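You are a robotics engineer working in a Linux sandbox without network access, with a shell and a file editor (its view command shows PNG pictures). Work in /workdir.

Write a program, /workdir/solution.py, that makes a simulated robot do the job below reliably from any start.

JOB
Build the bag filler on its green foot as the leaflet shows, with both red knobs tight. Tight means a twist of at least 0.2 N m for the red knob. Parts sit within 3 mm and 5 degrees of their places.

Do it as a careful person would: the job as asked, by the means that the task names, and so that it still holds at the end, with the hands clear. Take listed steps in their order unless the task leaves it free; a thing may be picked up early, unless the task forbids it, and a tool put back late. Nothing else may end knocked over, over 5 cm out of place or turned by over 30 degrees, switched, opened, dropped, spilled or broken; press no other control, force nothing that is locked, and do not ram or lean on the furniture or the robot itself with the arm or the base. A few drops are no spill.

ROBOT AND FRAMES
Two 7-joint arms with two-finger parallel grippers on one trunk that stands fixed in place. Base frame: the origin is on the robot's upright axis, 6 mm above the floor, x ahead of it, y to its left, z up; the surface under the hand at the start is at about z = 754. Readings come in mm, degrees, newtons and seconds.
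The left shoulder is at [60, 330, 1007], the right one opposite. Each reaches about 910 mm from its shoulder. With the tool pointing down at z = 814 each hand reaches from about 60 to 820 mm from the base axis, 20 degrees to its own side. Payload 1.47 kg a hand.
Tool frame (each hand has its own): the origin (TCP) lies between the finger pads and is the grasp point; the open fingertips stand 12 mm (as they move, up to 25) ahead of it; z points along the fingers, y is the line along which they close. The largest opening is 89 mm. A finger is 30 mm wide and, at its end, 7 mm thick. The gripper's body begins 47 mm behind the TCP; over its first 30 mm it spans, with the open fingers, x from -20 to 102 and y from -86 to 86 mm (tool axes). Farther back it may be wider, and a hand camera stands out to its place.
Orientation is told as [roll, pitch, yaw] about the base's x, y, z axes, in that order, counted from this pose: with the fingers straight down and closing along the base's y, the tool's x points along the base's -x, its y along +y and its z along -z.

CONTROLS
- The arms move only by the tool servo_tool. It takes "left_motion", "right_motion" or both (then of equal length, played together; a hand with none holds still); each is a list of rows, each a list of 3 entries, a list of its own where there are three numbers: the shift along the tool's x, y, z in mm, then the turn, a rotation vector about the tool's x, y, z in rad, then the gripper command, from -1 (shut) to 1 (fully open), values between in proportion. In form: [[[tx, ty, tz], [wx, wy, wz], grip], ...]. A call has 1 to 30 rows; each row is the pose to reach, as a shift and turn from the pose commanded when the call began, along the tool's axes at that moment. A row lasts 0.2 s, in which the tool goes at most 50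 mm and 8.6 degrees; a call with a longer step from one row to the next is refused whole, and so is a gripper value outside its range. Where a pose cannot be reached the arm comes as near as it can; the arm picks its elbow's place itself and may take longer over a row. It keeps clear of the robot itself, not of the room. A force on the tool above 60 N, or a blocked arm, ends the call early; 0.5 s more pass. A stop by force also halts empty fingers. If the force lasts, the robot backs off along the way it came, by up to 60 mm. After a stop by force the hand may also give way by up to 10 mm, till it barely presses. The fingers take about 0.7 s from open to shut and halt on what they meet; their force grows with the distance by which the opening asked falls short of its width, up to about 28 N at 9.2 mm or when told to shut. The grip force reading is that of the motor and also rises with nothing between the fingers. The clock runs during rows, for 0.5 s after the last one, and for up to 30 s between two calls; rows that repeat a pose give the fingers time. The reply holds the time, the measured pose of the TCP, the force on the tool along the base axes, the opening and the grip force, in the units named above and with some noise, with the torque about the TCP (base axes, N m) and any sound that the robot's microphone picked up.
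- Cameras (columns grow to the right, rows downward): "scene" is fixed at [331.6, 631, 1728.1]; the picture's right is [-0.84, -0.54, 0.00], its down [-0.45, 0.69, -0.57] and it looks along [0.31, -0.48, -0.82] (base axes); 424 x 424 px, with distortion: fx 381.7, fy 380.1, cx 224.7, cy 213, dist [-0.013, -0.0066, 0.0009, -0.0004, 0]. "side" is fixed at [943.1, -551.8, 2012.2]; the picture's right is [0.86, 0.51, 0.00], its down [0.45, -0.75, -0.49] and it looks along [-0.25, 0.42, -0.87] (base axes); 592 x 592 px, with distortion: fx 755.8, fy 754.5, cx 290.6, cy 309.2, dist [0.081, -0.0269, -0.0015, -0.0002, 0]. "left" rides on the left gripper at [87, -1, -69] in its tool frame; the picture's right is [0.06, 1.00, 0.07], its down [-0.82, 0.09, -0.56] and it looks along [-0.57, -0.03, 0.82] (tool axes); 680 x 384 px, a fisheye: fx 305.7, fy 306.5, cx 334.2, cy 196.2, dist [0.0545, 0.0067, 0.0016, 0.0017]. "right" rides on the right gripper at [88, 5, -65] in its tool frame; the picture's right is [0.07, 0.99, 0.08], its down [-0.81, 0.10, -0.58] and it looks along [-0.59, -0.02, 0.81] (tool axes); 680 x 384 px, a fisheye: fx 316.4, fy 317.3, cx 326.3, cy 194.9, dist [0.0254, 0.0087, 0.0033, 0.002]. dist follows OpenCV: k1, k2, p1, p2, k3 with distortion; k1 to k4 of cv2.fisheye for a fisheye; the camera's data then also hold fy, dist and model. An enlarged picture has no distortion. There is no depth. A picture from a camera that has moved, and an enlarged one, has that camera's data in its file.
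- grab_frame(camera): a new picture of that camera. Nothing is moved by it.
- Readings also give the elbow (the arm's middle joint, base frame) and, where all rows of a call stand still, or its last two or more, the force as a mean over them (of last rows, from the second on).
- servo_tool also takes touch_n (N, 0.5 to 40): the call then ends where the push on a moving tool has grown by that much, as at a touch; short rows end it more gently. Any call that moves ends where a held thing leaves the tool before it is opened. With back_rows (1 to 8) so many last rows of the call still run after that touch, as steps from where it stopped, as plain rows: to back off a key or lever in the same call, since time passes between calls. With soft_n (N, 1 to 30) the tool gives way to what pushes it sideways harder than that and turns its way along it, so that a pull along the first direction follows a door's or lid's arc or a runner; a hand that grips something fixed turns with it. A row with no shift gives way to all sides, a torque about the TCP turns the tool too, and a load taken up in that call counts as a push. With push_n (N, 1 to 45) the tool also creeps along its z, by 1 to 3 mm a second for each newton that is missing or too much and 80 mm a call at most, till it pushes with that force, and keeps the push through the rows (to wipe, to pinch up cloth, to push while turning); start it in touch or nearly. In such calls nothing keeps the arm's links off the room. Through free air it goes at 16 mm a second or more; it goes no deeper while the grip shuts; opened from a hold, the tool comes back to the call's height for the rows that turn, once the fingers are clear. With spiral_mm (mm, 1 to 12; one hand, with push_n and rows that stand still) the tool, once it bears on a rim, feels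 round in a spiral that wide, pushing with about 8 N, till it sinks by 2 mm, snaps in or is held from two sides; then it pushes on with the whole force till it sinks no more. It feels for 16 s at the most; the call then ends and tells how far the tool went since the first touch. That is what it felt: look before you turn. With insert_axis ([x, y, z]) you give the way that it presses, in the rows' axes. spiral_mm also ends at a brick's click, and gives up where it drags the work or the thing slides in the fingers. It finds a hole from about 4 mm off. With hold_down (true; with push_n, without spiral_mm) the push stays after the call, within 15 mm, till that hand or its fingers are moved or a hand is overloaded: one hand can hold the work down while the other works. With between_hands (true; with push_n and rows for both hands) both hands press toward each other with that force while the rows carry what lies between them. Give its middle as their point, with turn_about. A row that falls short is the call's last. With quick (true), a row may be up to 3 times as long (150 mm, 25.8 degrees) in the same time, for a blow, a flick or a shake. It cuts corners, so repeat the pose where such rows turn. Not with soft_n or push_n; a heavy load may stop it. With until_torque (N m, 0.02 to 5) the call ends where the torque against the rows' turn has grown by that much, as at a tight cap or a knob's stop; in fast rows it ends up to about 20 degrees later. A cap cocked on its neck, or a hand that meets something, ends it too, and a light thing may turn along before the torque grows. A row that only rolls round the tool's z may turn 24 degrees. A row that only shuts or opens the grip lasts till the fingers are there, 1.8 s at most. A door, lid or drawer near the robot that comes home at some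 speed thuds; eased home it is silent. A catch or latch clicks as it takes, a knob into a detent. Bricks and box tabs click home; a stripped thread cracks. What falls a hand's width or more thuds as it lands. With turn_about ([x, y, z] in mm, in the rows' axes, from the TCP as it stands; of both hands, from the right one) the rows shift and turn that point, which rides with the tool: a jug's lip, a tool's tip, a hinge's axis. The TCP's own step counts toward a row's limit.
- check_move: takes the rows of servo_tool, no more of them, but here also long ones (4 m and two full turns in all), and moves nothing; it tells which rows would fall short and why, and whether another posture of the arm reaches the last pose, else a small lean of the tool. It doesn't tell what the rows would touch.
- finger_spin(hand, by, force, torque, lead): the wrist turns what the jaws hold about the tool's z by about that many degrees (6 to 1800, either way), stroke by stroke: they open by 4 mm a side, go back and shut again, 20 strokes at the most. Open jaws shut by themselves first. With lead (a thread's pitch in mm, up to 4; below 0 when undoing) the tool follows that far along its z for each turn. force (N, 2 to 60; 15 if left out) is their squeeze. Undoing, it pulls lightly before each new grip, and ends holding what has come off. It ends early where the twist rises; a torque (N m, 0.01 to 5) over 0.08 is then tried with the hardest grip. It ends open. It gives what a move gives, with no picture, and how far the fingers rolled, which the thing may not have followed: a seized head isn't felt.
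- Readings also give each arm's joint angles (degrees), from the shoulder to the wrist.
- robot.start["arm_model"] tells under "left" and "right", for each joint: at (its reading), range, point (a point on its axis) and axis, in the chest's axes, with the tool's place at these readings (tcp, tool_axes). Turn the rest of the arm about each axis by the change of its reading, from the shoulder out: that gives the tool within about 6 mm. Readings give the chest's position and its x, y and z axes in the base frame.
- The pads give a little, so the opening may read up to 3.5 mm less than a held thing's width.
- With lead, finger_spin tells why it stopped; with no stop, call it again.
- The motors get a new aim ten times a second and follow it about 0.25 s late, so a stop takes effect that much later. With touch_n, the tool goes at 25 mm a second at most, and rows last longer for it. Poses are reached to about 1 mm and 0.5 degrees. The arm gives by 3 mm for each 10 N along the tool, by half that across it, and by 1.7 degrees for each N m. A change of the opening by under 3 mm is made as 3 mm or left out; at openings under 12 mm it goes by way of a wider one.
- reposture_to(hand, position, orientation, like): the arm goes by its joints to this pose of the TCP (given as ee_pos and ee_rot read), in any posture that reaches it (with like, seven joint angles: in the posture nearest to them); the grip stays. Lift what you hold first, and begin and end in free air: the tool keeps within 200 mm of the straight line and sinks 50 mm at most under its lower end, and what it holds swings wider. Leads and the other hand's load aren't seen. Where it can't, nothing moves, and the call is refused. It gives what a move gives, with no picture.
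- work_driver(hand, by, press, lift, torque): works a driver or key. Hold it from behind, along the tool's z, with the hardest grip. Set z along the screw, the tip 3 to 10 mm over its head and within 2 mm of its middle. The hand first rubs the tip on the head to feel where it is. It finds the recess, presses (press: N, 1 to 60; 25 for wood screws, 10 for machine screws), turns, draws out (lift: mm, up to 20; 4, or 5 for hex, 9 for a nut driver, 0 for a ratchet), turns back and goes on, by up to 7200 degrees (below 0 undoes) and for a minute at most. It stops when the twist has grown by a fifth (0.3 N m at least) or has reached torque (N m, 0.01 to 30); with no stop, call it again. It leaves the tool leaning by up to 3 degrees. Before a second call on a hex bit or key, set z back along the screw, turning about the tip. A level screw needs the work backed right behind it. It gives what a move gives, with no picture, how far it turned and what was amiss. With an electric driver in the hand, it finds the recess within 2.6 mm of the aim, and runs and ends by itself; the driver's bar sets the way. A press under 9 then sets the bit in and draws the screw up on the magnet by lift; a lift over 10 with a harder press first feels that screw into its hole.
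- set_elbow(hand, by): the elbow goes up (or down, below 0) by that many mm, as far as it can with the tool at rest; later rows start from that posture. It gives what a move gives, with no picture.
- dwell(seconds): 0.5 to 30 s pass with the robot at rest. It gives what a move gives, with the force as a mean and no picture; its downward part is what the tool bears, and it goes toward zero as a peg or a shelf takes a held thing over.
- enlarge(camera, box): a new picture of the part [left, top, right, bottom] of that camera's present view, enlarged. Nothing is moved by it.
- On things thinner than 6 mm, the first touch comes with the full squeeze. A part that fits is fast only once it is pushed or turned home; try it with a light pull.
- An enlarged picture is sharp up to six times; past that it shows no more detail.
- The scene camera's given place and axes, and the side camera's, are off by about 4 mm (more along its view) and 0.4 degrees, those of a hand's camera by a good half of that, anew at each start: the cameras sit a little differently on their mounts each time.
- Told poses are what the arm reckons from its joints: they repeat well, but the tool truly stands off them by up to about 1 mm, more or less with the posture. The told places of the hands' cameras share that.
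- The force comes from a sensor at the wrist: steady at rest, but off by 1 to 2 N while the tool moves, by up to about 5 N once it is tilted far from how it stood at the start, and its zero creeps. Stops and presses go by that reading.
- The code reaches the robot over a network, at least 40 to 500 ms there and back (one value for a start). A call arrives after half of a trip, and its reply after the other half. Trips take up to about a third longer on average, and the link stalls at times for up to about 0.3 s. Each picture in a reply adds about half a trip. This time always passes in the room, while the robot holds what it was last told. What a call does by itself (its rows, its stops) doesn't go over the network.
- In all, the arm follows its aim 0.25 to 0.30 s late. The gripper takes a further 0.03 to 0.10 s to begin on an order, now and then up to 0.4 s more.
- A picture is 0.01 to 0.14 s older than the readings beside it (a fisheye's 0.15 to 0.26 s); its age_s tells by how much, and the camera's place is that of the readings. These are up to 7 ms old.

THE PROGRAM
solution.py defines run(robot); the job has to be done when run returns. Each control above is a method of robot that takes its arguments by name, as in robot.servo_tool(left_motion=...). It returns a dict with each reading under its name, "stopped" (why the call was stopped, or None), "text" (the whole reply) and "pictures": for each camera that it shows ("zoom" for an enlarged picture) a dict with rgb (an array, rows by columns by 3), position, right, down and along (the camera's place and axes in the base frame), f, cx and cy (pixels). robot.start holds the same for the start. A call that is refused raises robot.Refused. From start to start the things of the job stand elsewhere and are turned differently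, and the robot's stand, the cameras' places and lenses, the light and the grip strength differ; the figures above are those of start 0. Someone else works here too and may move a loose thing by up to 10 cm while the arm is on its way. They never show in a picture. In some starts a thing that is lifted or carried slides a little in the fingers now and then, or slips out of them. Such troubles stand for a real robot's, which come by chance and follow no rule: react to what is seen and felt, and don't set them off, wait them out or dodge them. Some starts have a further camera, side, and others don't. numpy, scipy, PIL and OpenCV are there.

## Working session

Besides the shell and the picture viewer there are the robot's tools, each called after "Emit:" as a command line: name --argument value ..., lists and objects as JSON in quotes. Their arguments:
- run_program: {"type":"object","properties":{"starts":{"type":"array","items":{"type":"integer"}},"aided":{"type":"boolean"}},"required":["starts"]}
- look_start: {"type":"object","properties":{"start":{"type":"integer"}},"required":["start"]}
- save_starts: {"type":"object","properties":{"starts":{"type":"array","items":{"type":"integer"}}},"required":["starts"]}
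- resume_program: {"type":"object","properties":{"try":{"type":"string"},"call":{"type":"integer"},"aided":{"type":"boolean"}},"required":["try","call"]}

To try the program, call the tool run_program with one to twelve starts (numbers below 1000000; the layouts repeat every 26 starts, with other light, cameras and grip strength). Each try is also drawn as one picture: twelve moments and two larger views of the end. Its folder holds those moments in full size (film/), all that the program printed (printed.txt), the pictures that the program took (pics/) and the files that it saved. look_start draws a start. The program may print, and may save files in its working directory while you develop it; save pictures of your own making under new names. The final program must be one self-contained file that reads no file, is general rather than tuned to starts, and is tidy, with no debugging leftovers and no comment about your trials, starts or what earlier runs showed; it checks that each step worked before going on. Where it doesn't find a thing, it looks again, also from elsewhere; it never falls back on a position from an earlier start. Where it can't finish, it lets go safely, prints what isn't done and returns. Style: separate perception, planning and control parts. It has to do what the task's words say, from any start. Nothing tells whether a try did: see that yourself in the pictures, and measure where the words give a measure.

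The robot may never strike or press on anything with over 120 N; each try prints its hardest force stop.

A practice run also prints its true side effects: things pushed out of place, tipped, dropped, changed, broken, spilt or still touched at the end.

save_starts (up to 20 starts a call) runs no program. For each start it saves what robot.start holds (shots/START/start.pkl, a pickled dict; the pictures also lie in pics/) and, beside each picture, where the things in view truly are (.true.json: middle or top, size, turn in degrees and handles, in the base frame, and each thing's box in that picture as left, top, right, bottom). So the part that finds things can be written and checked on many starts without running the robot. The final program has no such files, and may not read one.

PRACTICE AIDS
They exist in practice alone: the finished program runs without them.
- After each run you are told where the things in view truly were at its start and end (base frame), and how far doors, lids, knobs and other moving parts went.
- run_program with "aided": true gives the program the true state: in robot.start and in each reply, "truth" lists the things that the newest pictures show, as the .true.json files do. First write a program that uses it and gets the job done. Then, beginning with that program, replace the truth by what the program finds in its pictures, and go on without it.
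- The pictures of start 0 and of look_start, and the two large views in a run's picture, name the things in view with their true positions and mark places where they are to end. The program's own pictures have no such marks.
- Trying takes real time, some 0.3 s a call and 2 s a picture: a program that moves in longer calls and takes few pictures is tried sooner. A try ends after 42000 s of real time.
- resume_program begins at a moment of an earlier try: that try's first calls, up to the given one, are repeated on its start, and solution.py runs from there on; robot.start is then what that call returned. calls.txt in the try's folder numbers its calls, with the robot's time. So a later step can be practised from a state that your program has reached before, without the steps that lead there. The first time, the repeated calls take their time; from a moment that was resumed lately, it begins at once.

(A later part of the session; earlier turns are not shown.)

```bash
cd /workdir && wc -l src/*.py && cat src/a_geometry.py src/b_shapes.py
```

```text
   207 src/a_geometry.py
   181 src/b_shapes.py
   367 src/c_vision.py
   328 src/d_scene.py
   421 src/e_planning.py
   521 src/f_control.py
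  2025 total
"""Builds the bag filler on its green foot: two legs, bag cup, bridge plate, two knobs, hopper.

Perception fits edge models of the parts to the camera pictures, planning chooses grasps and
ways that the arms reach without touching anything, and control carries them out and checks
each step. Lengths are in mm, angles in degrees; a pose is a 4 x 4 matrix in the base frame.
"""
import copy
import functools
import itertools
from collections import namedtuple

import cv2
import numpy as np
from numpy.linalg import inv, norm
from scipy.spatial.transform import Rotation

# =============================================================================================
# Geometry
# =============================================================================================

UP = np.array([0.0, 0.0, 1.0])


def unit(v):
    return v / np.maximum(norm(v, axis=-1, keepdims=True), 1e-9)


def pose(position=(0, 0, 0), rotation=np.eye(3)):
    result = np.eye(4)
    result[:3, :3] = rotation
    result[:3, 3] = position
    return result


def shift(x, y, z):
    return pose((x, y, z))


def raised(where, height):
    return shift(0, 0, height) @ where


def rotation_of(vector):
    return cv2.Rodrigues(np.asarray(vector, float))[0]


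def vector_of(matrix):
    return Rotation.from_matrix(matrix[:3, :3]).as_rotvec()


def turn(axis, degrees):
    """The turn about a vector, or about the axis named 'x', 'y' or 'z'."""
    axis = np.eye(3)["xyz".index(axis)] if isinstance(axis, str) else unit(axis)
    return pose(rotation=rotation_of(axis * np.radians(degrees)))


def turned_about(point, rotation):
    """The motion that applies a turn about a point."""
    return pose(point) @ rotation @ pose(-np.asarray(point))


def carry(transform, points):
    return np.asarray(points, float) @ transform[:3, :3].T + transform[:3, 3]


def angle_between(a, b):
    return float(np.degrees(np.arctan2(norm(np.cross(a, b)), np.dot(a, b))))


def heading(vector):
    return float(np.degrees(np.arctan2(vector[1], vector[0])))


def wrapped(degrees, period=360.0):
    return (degrees + period / 2) % period - period / 2


def aligning(a, b):
    """The shortest turn that takes direction a to direction b."""
    axis = np.cross(a, b)
    if norm(axis) < 1e-9:
        axis = np.cross(a, (0.3, 0.9, 0.1))
    return turn(axis, angle_between(a, b))


def gap(a, b):
    """Distance and angle between two poses."""
    cosine = (np.sum(a[:3, :3] * b[:3, :3]) - 1) / 2
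    return float(norm(a[:3, 3] - b[:3, 3])), float(np.degrees(np.arccos(np.clip(cosine, -1, 1))))


def between(a, b, share):
    rotation = a[:3, :3] @ rotation_of(vector_of(a[:3, :3].T @ b[:3, :3]) * share)
    return pose(a[:3, 3] + (b[:3, 3] - a[:3, 3]) * share, rotation)


def stepped(a, b, step, angle):
    """Poses after a up to b, at most a step and an angle apart."""
    count = int(max(np.divide(gap(a, b), (step, angle)))) + 1
    return [between(a, b, (number + 1) / count) for number in range(count)]


def spaced(low, high, step):
    return np.linspace(low, high, int(np.ceil(abs(high - low) / step)) + 1)


class Box:
    """A solid box along the axes."""

    def __init__(self, low, high):
        self.low, self.high = np.minimum(low, high) * 1.0, np.maximum(low, high) * 1.0

    def distance(self, points):
        outside = np.maximum(self.low - points, points - self.high)
        return norm(np.maximum(outside, 0), axis=-1) + np.minimum(outside.max(-1), 0)

    def blocks(self, points, eye):
        """Which lines from the points to the eye pass through the box."""
        ray = eye - points + 1e-9
        a, b = (self.low + 0.2 - points) / ray, (self.high - 0.2 - points) / ray
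        enter, leave = np.minimum(a, b).max(-1), np.maximum(a, b).min(-1)
        return np.maximum(enter, 0) < np.minimum(leave, 1)

    def skin(self, step):
        """Points spread over the surface."""
        axes = [spaced(a, b, step) for a, b in zip(self.low, self.high)]
        grid = np.stack(np.meshgrid(*axes), -1).reshape(-1, 3)
        return grid[self.distance(grid) > -1e-6]


class Cone:
    """A solid of revolution about z, with radius r0 at height z0 and r1 at z1."""

    def __init__(self, r0, z0, r1, z1):
        self.r0, self.z0, self.z1 = r0, z0, z1
        self.slope = (r1 - r0) / (z1 - z0)

    def radius(self, z):
        return self.r0 + self.slope * (z - self.z0)

    def distance(self, points):
        z = points[..., 2]
        side = norm(points[..., :2], axis=-1) - self.radius(np.clip(z, self.z0, self.z1))
        side = side / np.hypot(1, self.slope)
        end = np.maximum(self.z0 - z, z - self.z1)
        return np.where((side > 0) & (end > 0), np.hypot(side, end), np.maximum(side, end))

    def blocks(self, points, eye):
        """Which lines from the points to the eye pass through the cone."""
        ray = eye - points + 1e-9
        a, b = [(z - points[:, 2]) / ray[:, 2] for z in (self.z0 + 0.1, self.z1 - 0.1)]
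        enter, leave = np.maximum(np.minimum(a, b), 0), np.minimum(np.maximum(a, b), 1)
        radius, growth = self.radius(points[:, 2]) - 0.2, self.slope * ray[:, 2]
        square = (ray[:, :2] ** 2).sum(1) - growth ** 2
        linear = (ray[:, :2] * points[:, :2]).sum(1) - growth * radius
        constant = (points[:, :2] ** 2).sum(1) - radius ** 2
        at = np.stack([enter, leave, np.clip(-linear / (square + 1e-9), enter, leave)])
        return (enter < leave) & ((square * at ** 2 + 2 * linear * at + constant).min(0) < 0)

    def skin(self, step):
        """Points spread over the mantle."""
        return np.vstack([circle(self.radius(z), z, step=step)[:, :3]
                          for z in spaced(self.z0, self.z1, step)])

    def flanks(self, eye, step):
        """The two lines along which the mantle turns away from the eye, as edge samples."""
        cosine = self.radius(eye[2]) / max(norm(eye[:2]), 1e-6)
        if abs(cosine) > 0.97:
            return np.zeros((0, 6))
        lines = []
        for angle in np.arctan2(eye[1], eye[0]) + np.arccos(cosine) * np.array([-1, 1]):
            ends = [(self.radius(z) * np.cos(angle), self.radius(z) * np.sin(angle), z)
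                    for z in (self.z0, self.z1)]
            lines.append(line(*ends, step))
        return np.vstack(lines)


def line(a, b, step):
    """Edge samples (rows of point and direction) along a straight edge."""
    a, b = np.array(a, float), np.array(b, float)
    count = max(1, int(norm(b - a) / step))
    shares = (np.arange(count) + 1) / (count + 1)
    return np.hstack([a + shares[:, None] * (b - a), np.tile(unit(b - a), (count, 1))])


def circle(radius, z, x=0.0, step=4.0):
    """Edge samples round a level circle."""
    angles = np.linspace(0, 2 * np.pi, max(10, int(2 * np.pi * radius / step)), endpoint=False)
    cos, sin, zero = np.cos(angles), np.sin(angles), 0 * angles
    return np.stack([x + radius * cos, radius * sin, z + zero, -sin, cos, zero], 1)


def corners(half_x, half_y, z, x=0.0):
    return [(x + i * half_x, j * half_y, z) for i, j in ((1, 1), (-1, 1), (-1, -1), (1, -1))]


def rectangle(half_x, half_y, z, x=0.0, step=4.0):
    """Edge samples round a level rectangle."""
    ends = corners(half_x, half_y, z, x)
    return np.vstack([line(ends[i - 1], ends[i], step) for i in range(4)])


def uprights(half_x, half_y, z0, z1, x=0.0, step=4.0):
    """Edge samples along the four upright edges of a box."""
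    return np.vstack([line(end, (*end[:2], z1), step) for end in corners(half_x, half_y, z0, x)])


# =============================================================================================
# Shapes of the parts, of their holders and of the gripper
# =============================================================================================

SLAB_TOP, RING_TOP, SOCKET_TOP = 12.0, 19.0, 37.0
SOCKET_X = 80.0
LEG_BODY, LEG_LENGTH = 124.0, 141.5
PLATE_THICKNESS = 10.0
CUP_HEIGHT, SPOUT_LENGTH = 99.0, 35.0
THREAD_PITCH = 1.25
TRAILING_LENGTH = 133.0  # drawn by a socket, the foot follows like a trailer with its axle this far behind
FULL_OPENING = 89.0

# Least and most hue (degrees), least and most saturation, in a picture with a white table.
GREEN, RED, ORANGE = (75, 195, 0.12, 1), (-40, 18, 0.35, 1), (3, 48, 0.6, 1)
WOOD, PALE = (5, 55, 0.2, 0.85), (-60, 300, 0, 0.3)


class Shape:
    """A rigid thing: its solids, its sharp edges, its colour and the ways in which it rests.

    patches are points that show its colour from all sides; period is the turn about z after
    which it is the same (0 if round); rests are (tilt, height of its centre over the table),
    the usual one first; twins are motions after which it looks much the same.
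    """

    def __init__(self, name, solids, edges, colour=PALE, patches=(), centre=0.0, period=360, rests=(), twins=()):
        self.name, self.solids, self.edges, self.twins = name, solids, np.vstack(edges), twins
        self.colour, self.patches = colour, np.array(patches, float).reshape(-1, 3)
        self.centre, self.period, self.rests = UP * centre, period, rests
        self.radius = max(norm(self.edges[:, :3] - self.centre, axis=1))
        self.skin = np.vstack([solid.skin(9) for solid in solids])

    def distance(self, points):
        return np.min([solid.distance(points) for solid in self.solids], 0)

    def blocks(self, points, eye):
        return np.any([solid.blocks(points, eye) for solid in self.solids], 0)

    def outline(self, eye):
        """The edge samples that show from the eye, both in the shape's own frame."""
        flanks = [solid.flanks(eye, 3.0) for solid in self.solids if isinstance(solid, Cone)]
        edges = np.vstack([self.edges] + flanks)
        across = norm(np.cross(edges[:, 3:], unit(eye - edges[:, :3])), axis=1)
        thinned = (np.arange(len(edges)) * 0.618) % 1 < 1.5 * across - 0.1
        return edges[thinned & ~self.blocks(edges[:, :3], eye)]

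    def resting(self, x, y, table, rest, yaw):
        tilt, height = rest
        return shift(x, y, table + height) @ turn("z", yaw) @ turn("y", tilt) @ pose(-self.centre)


def patches(xs, ys, zs):
    return list(itertools.product(xs, ys, zs))


def flipped(z):
    return turned_about(UP * z, turn("y", 180))


def slides():
    return [turn("z", way) @ shift(length, 0, 0) @ turn("z", -way) for way in range(0, 360, 90) for length in (10, 20, 30)]


def foot_shape():
    solids = [Box((-104.6, -54.6, 0), (104.6, 54.6, 11.2)), Cone(32, 0, 32, RING_TOP)]
    edges = [rectangle(104.6, 54.6, z, step=8) for z in (1.2, 11.2)]
    edges += [circle(radius, RING_TOP) for radius in (28.3, 32.0)]
    for x in (-SOCKET_X, SOCKET_X):
        solids.append(Box((x - 15.9, -15.9, 0), (x + 15.9, 15.9, 35.5)))
        edges += [rectangle(half, half, z, x, 3) for half, z in
                  ((15.85, SOCKET_TOP), (10.65, SOCKET_TOP), (9.25, 35.5))]
        edges.append(uprights(15.85, 15.85, SLAB_TOP, SOCKET_TOP, x))
    return Shape("foot", solids, edges, GREEN, patches((-90, -45, 0, 45, 90), (-42, 42), (10,)),
                 centre=12, period=180, rests=[(0, 12)])


def leg_shape():
    solids = [Box((-9, -9, 0), (9, 9, LEG_BODY)), Cone(3.85, LEG_BODY, 3.85, LEG_LENGTH - 1.5)]
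    edges = [rectangle(8.85, 8.85, z, step=2.5) for z in (0.1, LEG_BODY)]
    edges += [uprights(8.85, 8.85, 0, LEG_BODY, step=5), circle(2.6, LEG_LENGTH)]
    return Shape("leg", solids, edges, PALE, patches((0,), (0,), (70, 85, 100, 110, 120)),
                 centre=70, period=90, rests=[(0, 75), (90, 11), (78, 24), (102, 22)],
                 twins=[turn("z", 30), turn("z", 60), flipped(LEG_LENGTH / 2)])


def cup_shape():
    edges = [circle(25.9, 0.2), circle(25.9, CUP_HEIGHT), circle(23.9, CUP_HEIGHT)]
    return Shape("cup", [Cone(25.95, 0, 25.95, CUP_HEIGHT)], edges, PALE, patches((-12, 12), (-12, 12), (50, 85)),
                 centre=CUP_HEIGHT / 2, period=0, rests=[(0, 54), (90, 27), (180, 52)])


def plate_shape():
    edges = [rectangle(95, 25.95, z, step=6) for z in (0, PLATE_THICKNESS)]
    edges += [circle(18, PLATE_THICKNESS, step=3)]
    edges += [circle(4.65, PLATE_THICKNESS, x, 1.6) for x in (-SOCKET_X, SOCKET_X)]
    return Shape("plate", [Box((-95, -26, 0), (95, 26, PLATE_THICKNESS))], edges, GREEN,
                 patches((-84, -60, -35, 35, 60, 84), (-15, 15), (9,)),
                 centre=5, period=180, rests=[(0, 21), (0, 6), (15, 30), (-15, 30)])


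def knob_shape():
    angles = np.linspace(0, 2 * np.pi, 60, endpoint=False)

    def lobes(at, z):
        radius = 15.35 + 0.7 * np.cos(10 * at)
        return np.stack([radius * np.cos(at), radius * np.sin(at), z + 0 * at], 1)

    edges = [np.hstack([lobes(angles, z), unit(lobes(angles + 0.1, z) - lobes(angles - 0.1, z))])
             for z in (8.9, 19.1)]
    solids = [Cone(9, 0, 9, 8.9), Cone(15, 8.9, 15, 19.1)]
    return Shape("knob", solids, edges + [circle(9, 0)], RED, patches((-7, 0, 7), (-7, 0, 7), (15,)),
                 centre=12, period=36, rests=[(0, 30), (0, 12), (54, 14), (90, 15), (180, 9)],
                 twins=[turn("z", 12), turn("z", 24)])


def hopper_shape():
    solids = [Cone(16.5, 0, 16.5, SPOUT_LENGTH), Cone(24, SPOUT_LENGTH, 24, 38),
              Cone(19, 38, 44.9, 77), Cone(44.9, 77, 44.9, 97)]
    edges = [circle(44.9, 97), circle(42.85, 97), circle(16.5, 0), circle(24, SPOUT_LENGTH), circle(24, 38)]
    return Shape("hopper", solids, edges, ORANGE, patches((-23, 0, 23), (-23, 0, 23), (84,)),
                 centre=60, period=0, rests=[(0, 68), (70, 36), (180, 39), (35, 60)])


def block_shape():
    edges = [rectangle(64.7, 49.7, z, step=6) for z in (0.5, 19.7)]
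    return Shape("leg block", [Box((-64.7, -49.7, 0), (64.7, 49.7, 19.7))], edges, WOOD,
                 patches((-55, -18, 18, 55), (-40, 0, 40), (18,)),
                 centre=10, period=180, rests=[(0, 10)], twins=slides())


def board_shape():
    edges = [rectangle(99.7, 99.7, z, step=8) for z in (0.5, 7.7)]
    return Shape("hopper board", [Box((-99.7, -99.7, 0), (99.7, 99.7, 7.7))], edges, WOOD,
                 patches((-85, -30, 30, 85), (-85, -30, 30, 85), (7,)),
                 centre=4, period=90, rests=[(0, 4)], twins=slides())


def fittings_shape():
    """The hopper's stand and the plate's rails, in the frame of the board that bears them."""
    solids = [Box((-48 - a, 45 - b, 8), (-48 + a, 45 + b, 46)) for a, b in ((27.5, 11), (21, 21), (11, 27.5))]
    solids += [Box((x - 5, -98, 8), (x + 5, -42, 18)) for x in (-50, 50)]
    edges = [circle(radius, 46, -48) + (0, 45, 0, 0, 0, 0) for radius in (19, 27.5)]
    edges += [rectangle(5, 28, 18, x) + (0, -70, 0, 0, 0, 0) for x in (-50, 50)]
    return Shape("board's fittings", solids, edges, WOOD)


def fingers_shape():
    """The outline of the wide open fingers in the tool frame, with the fingers on its one side."""
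    ends = np.array([((15, 51.89, -3), (15, 51.89, 9)), ((15, 51.5, 10.56), (15, 47, 10.56)),
                     ((11, 44.7, 11.37), (-11, 44.7, 11.37)), ((-15.4, 44.7, 5), (-15.4, 44.7, -22))])
    edges = [line(a, b, norm(b - a) / 10) for a, b in [*ends, *ends[:, ::-1] * (1, -1, 1)]]
    return Shape("fingers", [Box((-20, -86, -77), (20, 86, -47))], edges)


FOOT, LEG, CUP, PLATE = foot_shape(), leg_shape(), cup_shape(), plate_shape()
KNOB, HOPPER, FINGERS = knob_shape(), hopper_shape(), fingers_shape()
BLOCK, BOARD, FITTINGS = block_shape(), board_shape(), fittings_shape()
OTHER_END = {CUP: flipped(CUP_HEIGHT / 2), LEG: flipped(LEG_BODY / 2)}
BLOCK_HOLES = patches((-35, 35), (-25, 25), (6,))  # two of these, by which way round the block lies


def fingertip(opening):
    """How far the fingertips stand ahead of the TCP; the fingers swing on links."""
    return float(np.sqrt(55.0 ** 2 - (opening / 2 - 9) ** 2) - 29.7)


def gripper_boxes(opening):
    """The room that the gripper takes, in the tool frame: fingers first, then links and body."""
    tip, inner = fingertip(opening), opening / 2
    boxes = []
    for width, thickness, front, back in ((15, 7.5, 0, 44), (16.5, 14, 20, 52)):
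        boxes += [Box((-width, side * inner, tip - back), (width, side * (inner + thickness), tip - front))
                  for side in (-1, 1)]
    span = max(inner + 42, 68)
    for outer, front in ((inner + 30, 46), (span, 62)):
        boxes += [Box((-17, side * inner, -60), (17, side * outer, tip - front)) for side in (-1, 1)]
    return boxes + [Box((-20, -span, -100), (20, span, -47)), Box((-30, -55, -110), (30, 55, -70)),
                    Box((-52, -55, -180), (40, 55, -92))]
```

```bash
cd /workdir && cat src/c_vision.py
```

```text
# =============================================================================================
# Perception: pictures, edge fits and searches
# =============================================================================================

EDGE_DIRECTIONS = 12
HALO = np.array([turn("z", angle)[:3, 0] for angle in range(0, 360, 15)])


def camera_pose(picture):
    axes = np.stack([picture["right"], picture["down"], picture["along"]], 1)
    return pose(picture["position"], Rotation.from_matrix(axes).as_matrix())


def white_of(rgb):
    """The colour that the white table has in a wide picture of it."""
    pixels = rgb[::4, ::4].reshape(-1, 3).astype(float)
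    least = pixels.min(1)
    white = np.median(pixels[(least >= np.percentile(least, 45)) & (least <= np.percentile(least, 75))], 0)
    return white / white.mean()


class Camera:
    """A picture's lens at some pose, riding on a tool. gripper are the solids there that block its view."""

    def __init__(self, picture, camera, tool, gripper):
        self.picture, self.camera, self.tool, self.gripper = picture, camera, tool, gripper
        self.size = np.array(picture["rgb"].shape[1::-1])
        self.focal = np.array([picture["f"], picture.get("fy", picture["f"])])
        self.middle = np.array([picture["cx"], picture["cy"]]) - 0.5
        self.fisheye = picture.get("model") == "fisheye"

    @property
    def eye(self):
        return self.camera[:3, 3]

    def moved(self, motion):
        """The same with the camera moved on the tool, by a motion in the tool's frame."""
        result = copy.copy(self)
        result.camera = self.tool @ motion @ inv(self.tool) @ self.camera
        return result

    def project(self, points):
        local = (np.asarray(points) - self.eye) @ self.camera[:3, :3]
        if not self.fisheye:
            return local[..., :2] / np.maximum(local[..., 2:], 1.0) * self.focal + self.middle
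        angle = np.arctan2(norm(local[..., :2], axis=-1, keepdims=True), local[..., 2:])
        bent = angle * np.polyval([*self.picture["dist"][::-1], 1], np.minimum(angle, 1.4) ** 2)
        return unit(local[..., :2]) * bent * self.focal + self.middle

    def jacobian(self, points):
        """Pixels per mm: for each point, 3 directions in the room by 2 in the picture."""
        return (self.project(points[:, None] + 0.1 * np.eye(3)) - self.project(points)[:, None]) / 0.1

    def inside(self, pixels, border=3):
        return ((pixels >= border) & (pixels < self.size - 1 - border)).all(-1)

    def shows(self, points, screens=()):
        visible = self.inside(self.project(points))
        for solids, where in [(self.gripper, self.tool), *screens]:
            back = inv(where)
            local, eye = carry(back, points), carry(back, self.eye)
            for solid in solids:
                visible &= ~solid.blocks(local, eye)
        return visible


class View(Camera):
    """A picture with its camera, for finding colours and edges. white is the picture's colour cast."""

    def __init__(self, picture, tool, gripper, white):
        super().__init__(picture, camera_pose(picture), tool, gripper)
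        self.white = white

    def smoothed(self):
        return cv2.GaussianBlur(self.picture["rgb"].astype(np.float32), (0, 0), 0.6 if self.fisheye else 1.0)

    def hsv(self):
        return cv2.cvtColor((self.smoothed() / self.white).astype(np.float32), cv2.COLOR_RGB2HSV)

    def slopes(self):
        return [cv2.Sobel(self.smoothed(), -1, *order) / 8 for order in ((1, 0), (0, 1))]

    def faintest(self):
        """The least slope that stands out of the picture's grain."""
        rgb, steepness = self.smoothed(), np.hypot(*[norm(slope, axis=-1) for slope in self.slopes])
        return max(0.7, 1.6 * float(np.median(steepness[rgb.max(-1) >= min(60, rgb.mean())])))

    def coloured(self, colour, pixels):
        hue, saturation, light = np.moveaxis(self.lookup(self.hsv, pixels), -1, 0)
        return (((hue - colour[0]) % 360 <= colour[1] - colour[0])
                & (saturation >= colour[2]) & (saturation <= colour[3]) & (light > 25))

    def tints(self, points):
        """Hue and saturation at some points, as the angles and sizes of complex numbers."""
        hue, saturation, _ = self.lookup(self.hsv, self.project(points)).T
        return saturation * np.exp(1j * np.radians(hue))

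    def lookup(self, image, pixels):
        at = np.clip(np.rint(pixels).astype(int), 0, self.size - 1)
        return image[at[..., 1], at[..., 0]]

    def probe(self, pixels, normals, reach):
        """Offsets and slopes of the edges that cross each normal within reach."""
        steps = np.arange(-reach - 1, reach + 2)
        tangents = normals[:, ::-1] * (-1, 1)
        spots = pixels[:, None] + steps[:, None] * normals[:, None]
        slopes = np.zeros((2, *spots.shape[:2], 3))
        for aside in (-1, 0, 1):
            at = (spots + aside * (1.0 if self.fisheye else 2.0) * tangents[:, None]).astype(np.float32)
            slopes += [cv2.remap(slope, at, None, cv2.INTER_LINEAR) / 3 for slope in self.slopes]
        across, along = [norm(np.einsum("dnsc,nd->nsc", slopes, way), axis=-1) for way in (normals, tangents)]
        before, here, after = across[:, :-2], across[:, 1:-1], across[:, 2:]
        peak = (here > before) & (here >= after) & (here > self.faintest) & (along[:, 1:-1] < 0.55 * here)
        offsets = steps[1:-1] + peak * (after - before) / np.maximum(2 * (2 * here - before - after), 1e-6)
        return offsets, peak * here

    def edge_distances(self):
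        """For each direction of an edge's normal, each pixel's distance to the next such edge."""
        dx, dy = self.slopes
        edges = cv2.Canny(*[(16 * slope).astype(np.int16) for slope in self.slopes],
                          14 * self.faintest, 28 * self.faintest, L2gradient=True) > 0
        angle = np.degrees(np.arctan2(2 * (dx * dy).sum(-1), (dx * dx - dy * dy).sum(-1))) / 2
        kinds = [edges & (abs(wrapped(angle - 180 * k / EDGE_DIRECTIONS, 180)) < 19) for k in range(EDGE_DIRECTIONS)]
        return np.stack([cv2.distanceTransform(np.uint8(~kind), cv2.DIST_L2, 3) for kind in kinds])


class Trace:
    """The edges of some bodies (shape, pose) as they should appear in a view."""

    def __init__(self, view, bodies, screens=(), clipped=True):
        outlines = [(shape.outline(carry(inv(where), view.eye)), where) for shape, where in bodies]
        points = np.vstack([carry(where, edges[:, :3]) for edges, where in outlines])
        tangents = np.vstack([edges[:, 3:] @ where[:3, :3].T for edges, where in outlines])
        self.whole = len(points)
        if clipped:
            mutual = [(shape.solids, where) for shape, where in bodies] if len(bodies) > 1 else []
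            visible = view.shows(points, [*screens, *mutual])
            points, tangents = points[visible], tangents[visible]
        self.view, self.points, self.pixels = view, points, view.project(points)
        self.jacobian = view.jacobian(points)
        self.normals = unit(np.einsum("ni,nij->nj", tangents, self.jacobian))[:, ::-1] * (-1, 1)
        self.gradient = np.einsum("nij,nj->ni", self.jacobian, self.normals)
        self.scale = norm(self.gradient, axis=1)

    def rates(self, frame):
        """How far the samples move across their edges for shifts along a frame's axes and turns about them."""
        lever = np.cross(self.points - frame[:3, 3], self.gradient)
        return np.hstack([self.gradient @ frame[:3, :3], lever @ frame[:3, :3]])

    def matches(self):
        """For each sample, how closely (0 to 1) an edge of the picture runs along it.

        From afar the camera's aim is less sure, so there the trace may shift a little as a whole.
        """
        if not len(self.points):
            return np.zeros(0)
        width = np.maximum(0.35 * self.scale, 0.9)[:, None]
        play = max(0.0, norm(self.points.mean(0) - self.view.eye) - 330) / 80 * self.scale.mean()
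        shifts = np.array(list(itertools.product(np.r_[0, spaced(-play, play, width.mean())], repeat=2)))
        offsets, slopes = self.view.probe(self.pixels, self.normals, int(2.5 * width.max() + play) + 1)
        offsets = offsets - (shifts @ self.normals.T)[..., None]
        clear = slopes > self.view.faintest * (0.8 + 0.22 * width)
        return max((clear * np.exp(-0.5 * (offsets / width) ** 4)).max(2), key=np.sum)


def adjust(bodies, views, pivot, freedom, spread, screens=(), sway=(1e-3, 1e-3), cameras=None):
    """The motions of the bodies, and of each camera on its tool, that lay their edges on those in the views.

    freedom tells how far the bodies are expected to be off, along (mm) and about (degrees) the axes
    of the pose pivot, and sway the same of a camera. cameras numbers each view's camera, if there
    are several. Edges are first sought about spread mm away, then ever closer.
    """
    cameras = cameras or [0] * len(views)
    motions = [np.eye(4)] * (max(cameras) + 2)
    leeway = np.array([freedom] + [np.repeat(sway, 3)] * (max(cameras) + 1)) * np.repeat([1, np.pi / 180], 3)
    stiffness, state = np.diag(1 / leeway.ravel() ** 2), np.zeros(leeway.size)
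    for width in [*np.geomspace(spread, 0.25, 2 + int(3 * np.log(spread / 0.25))), 0.2]:
        probes, moved = [], [(shape, motions[0] @ where) for shape, where in bodies]
        for view, camera in zip(views, cameras):
            trace = Trace(view.moved(motions[camera + 1]), moved, screens)
            if len(trace.points) > 5:
                sigma = np.clip(width * trace.scale, 0.8, 30)[:, None]
                rows = np.zeros((len(sigma), *leeway.shape))
                rows[:, 0], rows[:, camera + 1] = trace.rates(pivot @ pose(state[:3])), -trace.rates(view.tool)
                edges = view.probe(trace.pixels, trace.normals, int(2.5 * sigma.max()) + 1)
                probes.append((rows.reshape(len(sigma), -1), sigma, *edges))
        step = np.zeros(leeway.size)
        for _ in range(4):
            matrix, vector = stiffness.copy(), -stiffness @ state
            for rows, sigma, offsets, slopes in probes:
                weights = slopes / (slopes + 8) * np.exp(-0.5 * ((offsets - (rows @ step)[:, None]) / sigma) ** 2)
                total = weights.sum(1) + 1e-9
                trust = total / (total + 0.1) / (4 * sigma[:, 0] ** 2)
                matrix += rows.T @ (rows * trust[:, None])
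                vector += rows.T @ (trust * (weights * offsets).sum(1) / total)
            step = np.linalg.solve(matrix, vector)
        state += step
        motions = [pose(part[:3], rotation_of(part[3:])) for part in state.reshape(-1, 6)]
        motions[0] = pivot @ motions[0] @ inv(pivot)
    return motions


def fit(shape, where, views, spread=3.0, freedom=(6, 6, 6, 5, 5, 10), screens=()):
    """The pose near a given one at which a shape agrees best with the views."""
    return adjust([(shape, where)], views, pose(carry(where, shape.centre)), freedom, spread, screens)[0] @ where


def colour_support(shape, where, view, screens):
    """How well (0 to 1) a shape shows its colour in a view and stands out by it from what is round it."""
    spots = carry(where, shape.patches)
    spots = spots[view.shows(spots, screens)]
    share = (view.coloured(shape.colour, view.project(spots)).sum() + 1) / (len(spots) + 1)
    if len(spots) and shape.colour is not PALE:
        centre = carry(where, shape.centre)
        halo = carry(pose(centre) @ aligning(UP, centre - view.eye), 1.3 * shape.radius * HALO)
        share = min(share, 1 - (abs(view.tints(halo) - np.median(view.tints(spots))) < 0.12).mean())
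    return min(1.0, 0.2 + 1.6 * share)


def support(shape, where, views, screens=()):
    """How well the views bear out a pose (0 to 1), and how many outlines' worth they show of it."""
    score = shown = 0.0
    for view in views:
        trace = Trace(view, [(shape, where)], screens)
        if len(trace.points) > 5:
            score += trace.matches().sum() / trace.whole * colour_support(shape, where, view, screens)
            shown += len(trace.points) / trace.whole
    return score / max(shown, 1e-6), shown


def mouth_slant(where, eye):
    """How squarely (-1 to 1) the open end of the cup at a pose faces an eye."""
    return unit(carry(inv(where), eye) - UP * CUP_HEIGHT)[2]


def end_evidence(shape, where, views, screens=()):
    """How clearly a leg's stud, or the cup's inner rim, shows where a pose has it; below 0 if it is missed."""
    total = 0.0
    for view in views:
        trace = Trace(view, [(shape, where)], screens)
        local = carry(inv(where), trace.points)
        if shape is LEG:
            total += 0.3 * (trace.matches()[local[:, 2] > LEG_BODY + 0.5] - 0.25).sum()
        else:
            facing = max(0.0, mouth_slant(where, view.eye) - 0.25)
            total += facing * (trace.matches()[norm(local[:, :2], axis=1) < 25] - 0.4).sum()
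    return total


def mount_error(view):
    """How a hand camera sits off its told place, from a view of its open fingers; None if unclear."""
    trace = Trace(view, [(FINGERS, view.tool)])
    aside = 0.7 * trace.scale[:, None] * trace.normals
    offsets = np.array(patches(spaced(-7, 7, 0.5), spaced(-7, 7, 0.5), spaced(-12, 12, 1))) @ view.camera[:3, :3].T
    pixels, light = view.project(trace.points + offsets[:, None]), np.log(view.hsv[..., 2] + 20)
    contrast = np.minimum(view.lookup(light, pixels + aside) - view.lookup(light, pixels - aside), 0.6).mean(1)
    seen = pose(offsets[contrast.argmax()]) @ view.tool
    seen = adjust([(FINGERS, seen)], [view], view.camera, (2, 2, 4, 0.01, 0.01, 0.2), 0.6)[0] @ seen
    if Trace(view, [(FINGERS, seen)]).matches().mean() < 0.75:
        return None
    return inv(seen) @ view.tool


def guesses(shape, rest, view, table, area, count):
    """The likeliest poses of a shape at rest within an area (x0, y0, x1, y1), from one view."""
    step = float(np.clip(shape.radius / (20 if rest[0] == 0 else 16), 2.5, 6))
    period = shape.period if rest[0] in (0, 180) else 360
    yaws = spaced(0, period, min(15, np.degrees(2 * step / shape.radius)))[:-1] if period else [0]
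    if shape is LEG and rest[0] == 0:
        yaws = yaws[::2]
    borders = [spaced(area[i], area[i + 2], 24 * step) for i in (0, 1)]
    halves = [(border[1] - border[0]) / 2 for border in borders]
    grid = np.array(list(itertools.product(*[np.arange(-half, half, step) for half in halves])))
    distances, found = view.edge_distances, []
    for x, y in itertools.product(*[border[:-1] + half for border, half in zip(borders, halves)]):
        centres = view.project(np.c_[grid + (x, y), np.full(len(grid), table + rest[1])])
        shifts = grid[view.inside(centres)]
        if not view.coloured(shape.colour, centres[view.inside(centres)]).any():
            continue
        for yaw in yaws:
            where = shape.resting(x, y, table, rest, yaw)
            spots = carry(where, shape.patches)
            pixels = view.project(spots)[:, None] + shifts @ view.jacobian(spots)[:, :2]
            likely = shifts[view.coloured(shape.colour, pixels).mean(0) >= 0.4]
            if not len(likely):
                continue
            trace = Trace(view, [(shape, where)], clipped=False)
            some = np.linspace(0, len(trace.points) - 1, 64).astype(int)
            pixels = trace.pixels[some, None] + likely @ trace.jacobian[some, :2]
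            at = np.clip(np.rint(pixels).astype(int), 0, view.size - 1)
            angles = np.arctan2(trace.normals[some, 1], trace.normals[some, 0])
            kinds = np.rint(angles / np.pi * EDGE_DIRECTIONS).astype(int)[:, None]
            reach = 1.3 + 1.1 * step * trace.scale[some, None]
            along, across = [np.maximum(1 - distances[k % EDGE_DIRECTIONS, at[..., 1], at[..., 0]] / reach, 0).mean(0)
                             for k in (kinds, kinds + EDGE_DIRECTIONS // 2)]
            scores = along - 0.4 * across
            found.append((scores.max(), shift(*likely[scores.argmax()], 0) @ where))
    chosen = []
    for score, where in sorted(found, key=lambda entry: -entry[0]):
        if score < 0.15 or len(chosen) == count:
            break
        if not any(alike(shape, where, other, 4 * step, 25) for other in chosen):
            chosen.append(where)
    return chosen


def misfit(shape, a, b):
    """Distance and angle between two poses of a shape, leaving out turns that don't show."""
    relative = inv(a) @ b
    tilt = angle_between(UP, relative[:3, 2])
    spin = heading((aligning(relative[:3, 2], UP) @ relative)[:3, 0])
    spin = wrapped(spin, shape.period) if shape.period else 0.0
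    return float(norm(carry(relative, shape.centre) - shape.centre)), float(np.hypot(tilt, spin))


def levelled(shape, where):
    """The pose set exactly upright about the shape's centre."""
    return turned_about(carry(where, shape.centre), aligning(where[:3, 2], UP)) @ where


def alike(shape, a, b, distance, angle):
    off, turned = misfit(shape, a, b)
    return off <= distance and turned <= angle


def rating(shape, where, views, screens=()):
    """The support of a pose, lessened where little of the shape shows."""
    score, shown = support(shape, where, views, screens)
    return score * min(1.0, 0.5 + shown)


def search(shape, rest, views, table, area, screens=(), witnesses=()):
    """Poses of a shape at rest that the views suggest, as (rating, pose); witnesses are further views."""
    found, everything = [], [*views, *witnesses]
    for view in views:
        for where in guesses(shape, rest, view, table, area, 4):
            where = fit(shape, where, [view], 3.0, screens=screens)
            if support(shape, where, [view], screens)[0] >= 0.4:
                where = fit(shape, where, everything, 4.0, screens=screens)
                found.append((rating(shape, where, everything, screens), where))
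    return found


def front_edge(views, spot):
    """The table's edge before a spot on it, as a pose whose x points inward: the longest step in brightness."""
    best = (0.0, pose(spot) @ shift(-200, 0, 0))
    depths, lengths = np.arange(-550.0, -180, 3), np.arange(-500.0, 501, 20)
    grid = np.array(patches(depths, lengths, (0,))).reshape(len(depths), -1, 3)
    for yaw in range(-40, 41):
        points = carry(pose(spot) @ turn("z", yaw), grid)
        steps = []
        for view in views:
            light = np.log(view.lookup(view.hsv[..., 2], view.project(points)) + 20)
            shown = view.shows(points.reshape(-1, 3)).reshape(light.shape)
            near, far = light[5:-3] - light[3:-5], light[8:] - light[:-8]
            step = np.minimum(abs(near), abs(far)) * (near * far > 0)
            steps.append(((np.minimum(step, 0.1) - 0.03) * (shown[8:] & shown[:-8])).sum(1))
        total = np.sum(steps, 0)
        if total.max() > best[0]:
            best = (total.max(), pose(spot) @ turn("z", yaw) @ shift(depths[4 + total.argmax()], 0, 0))
    return best[1]
```

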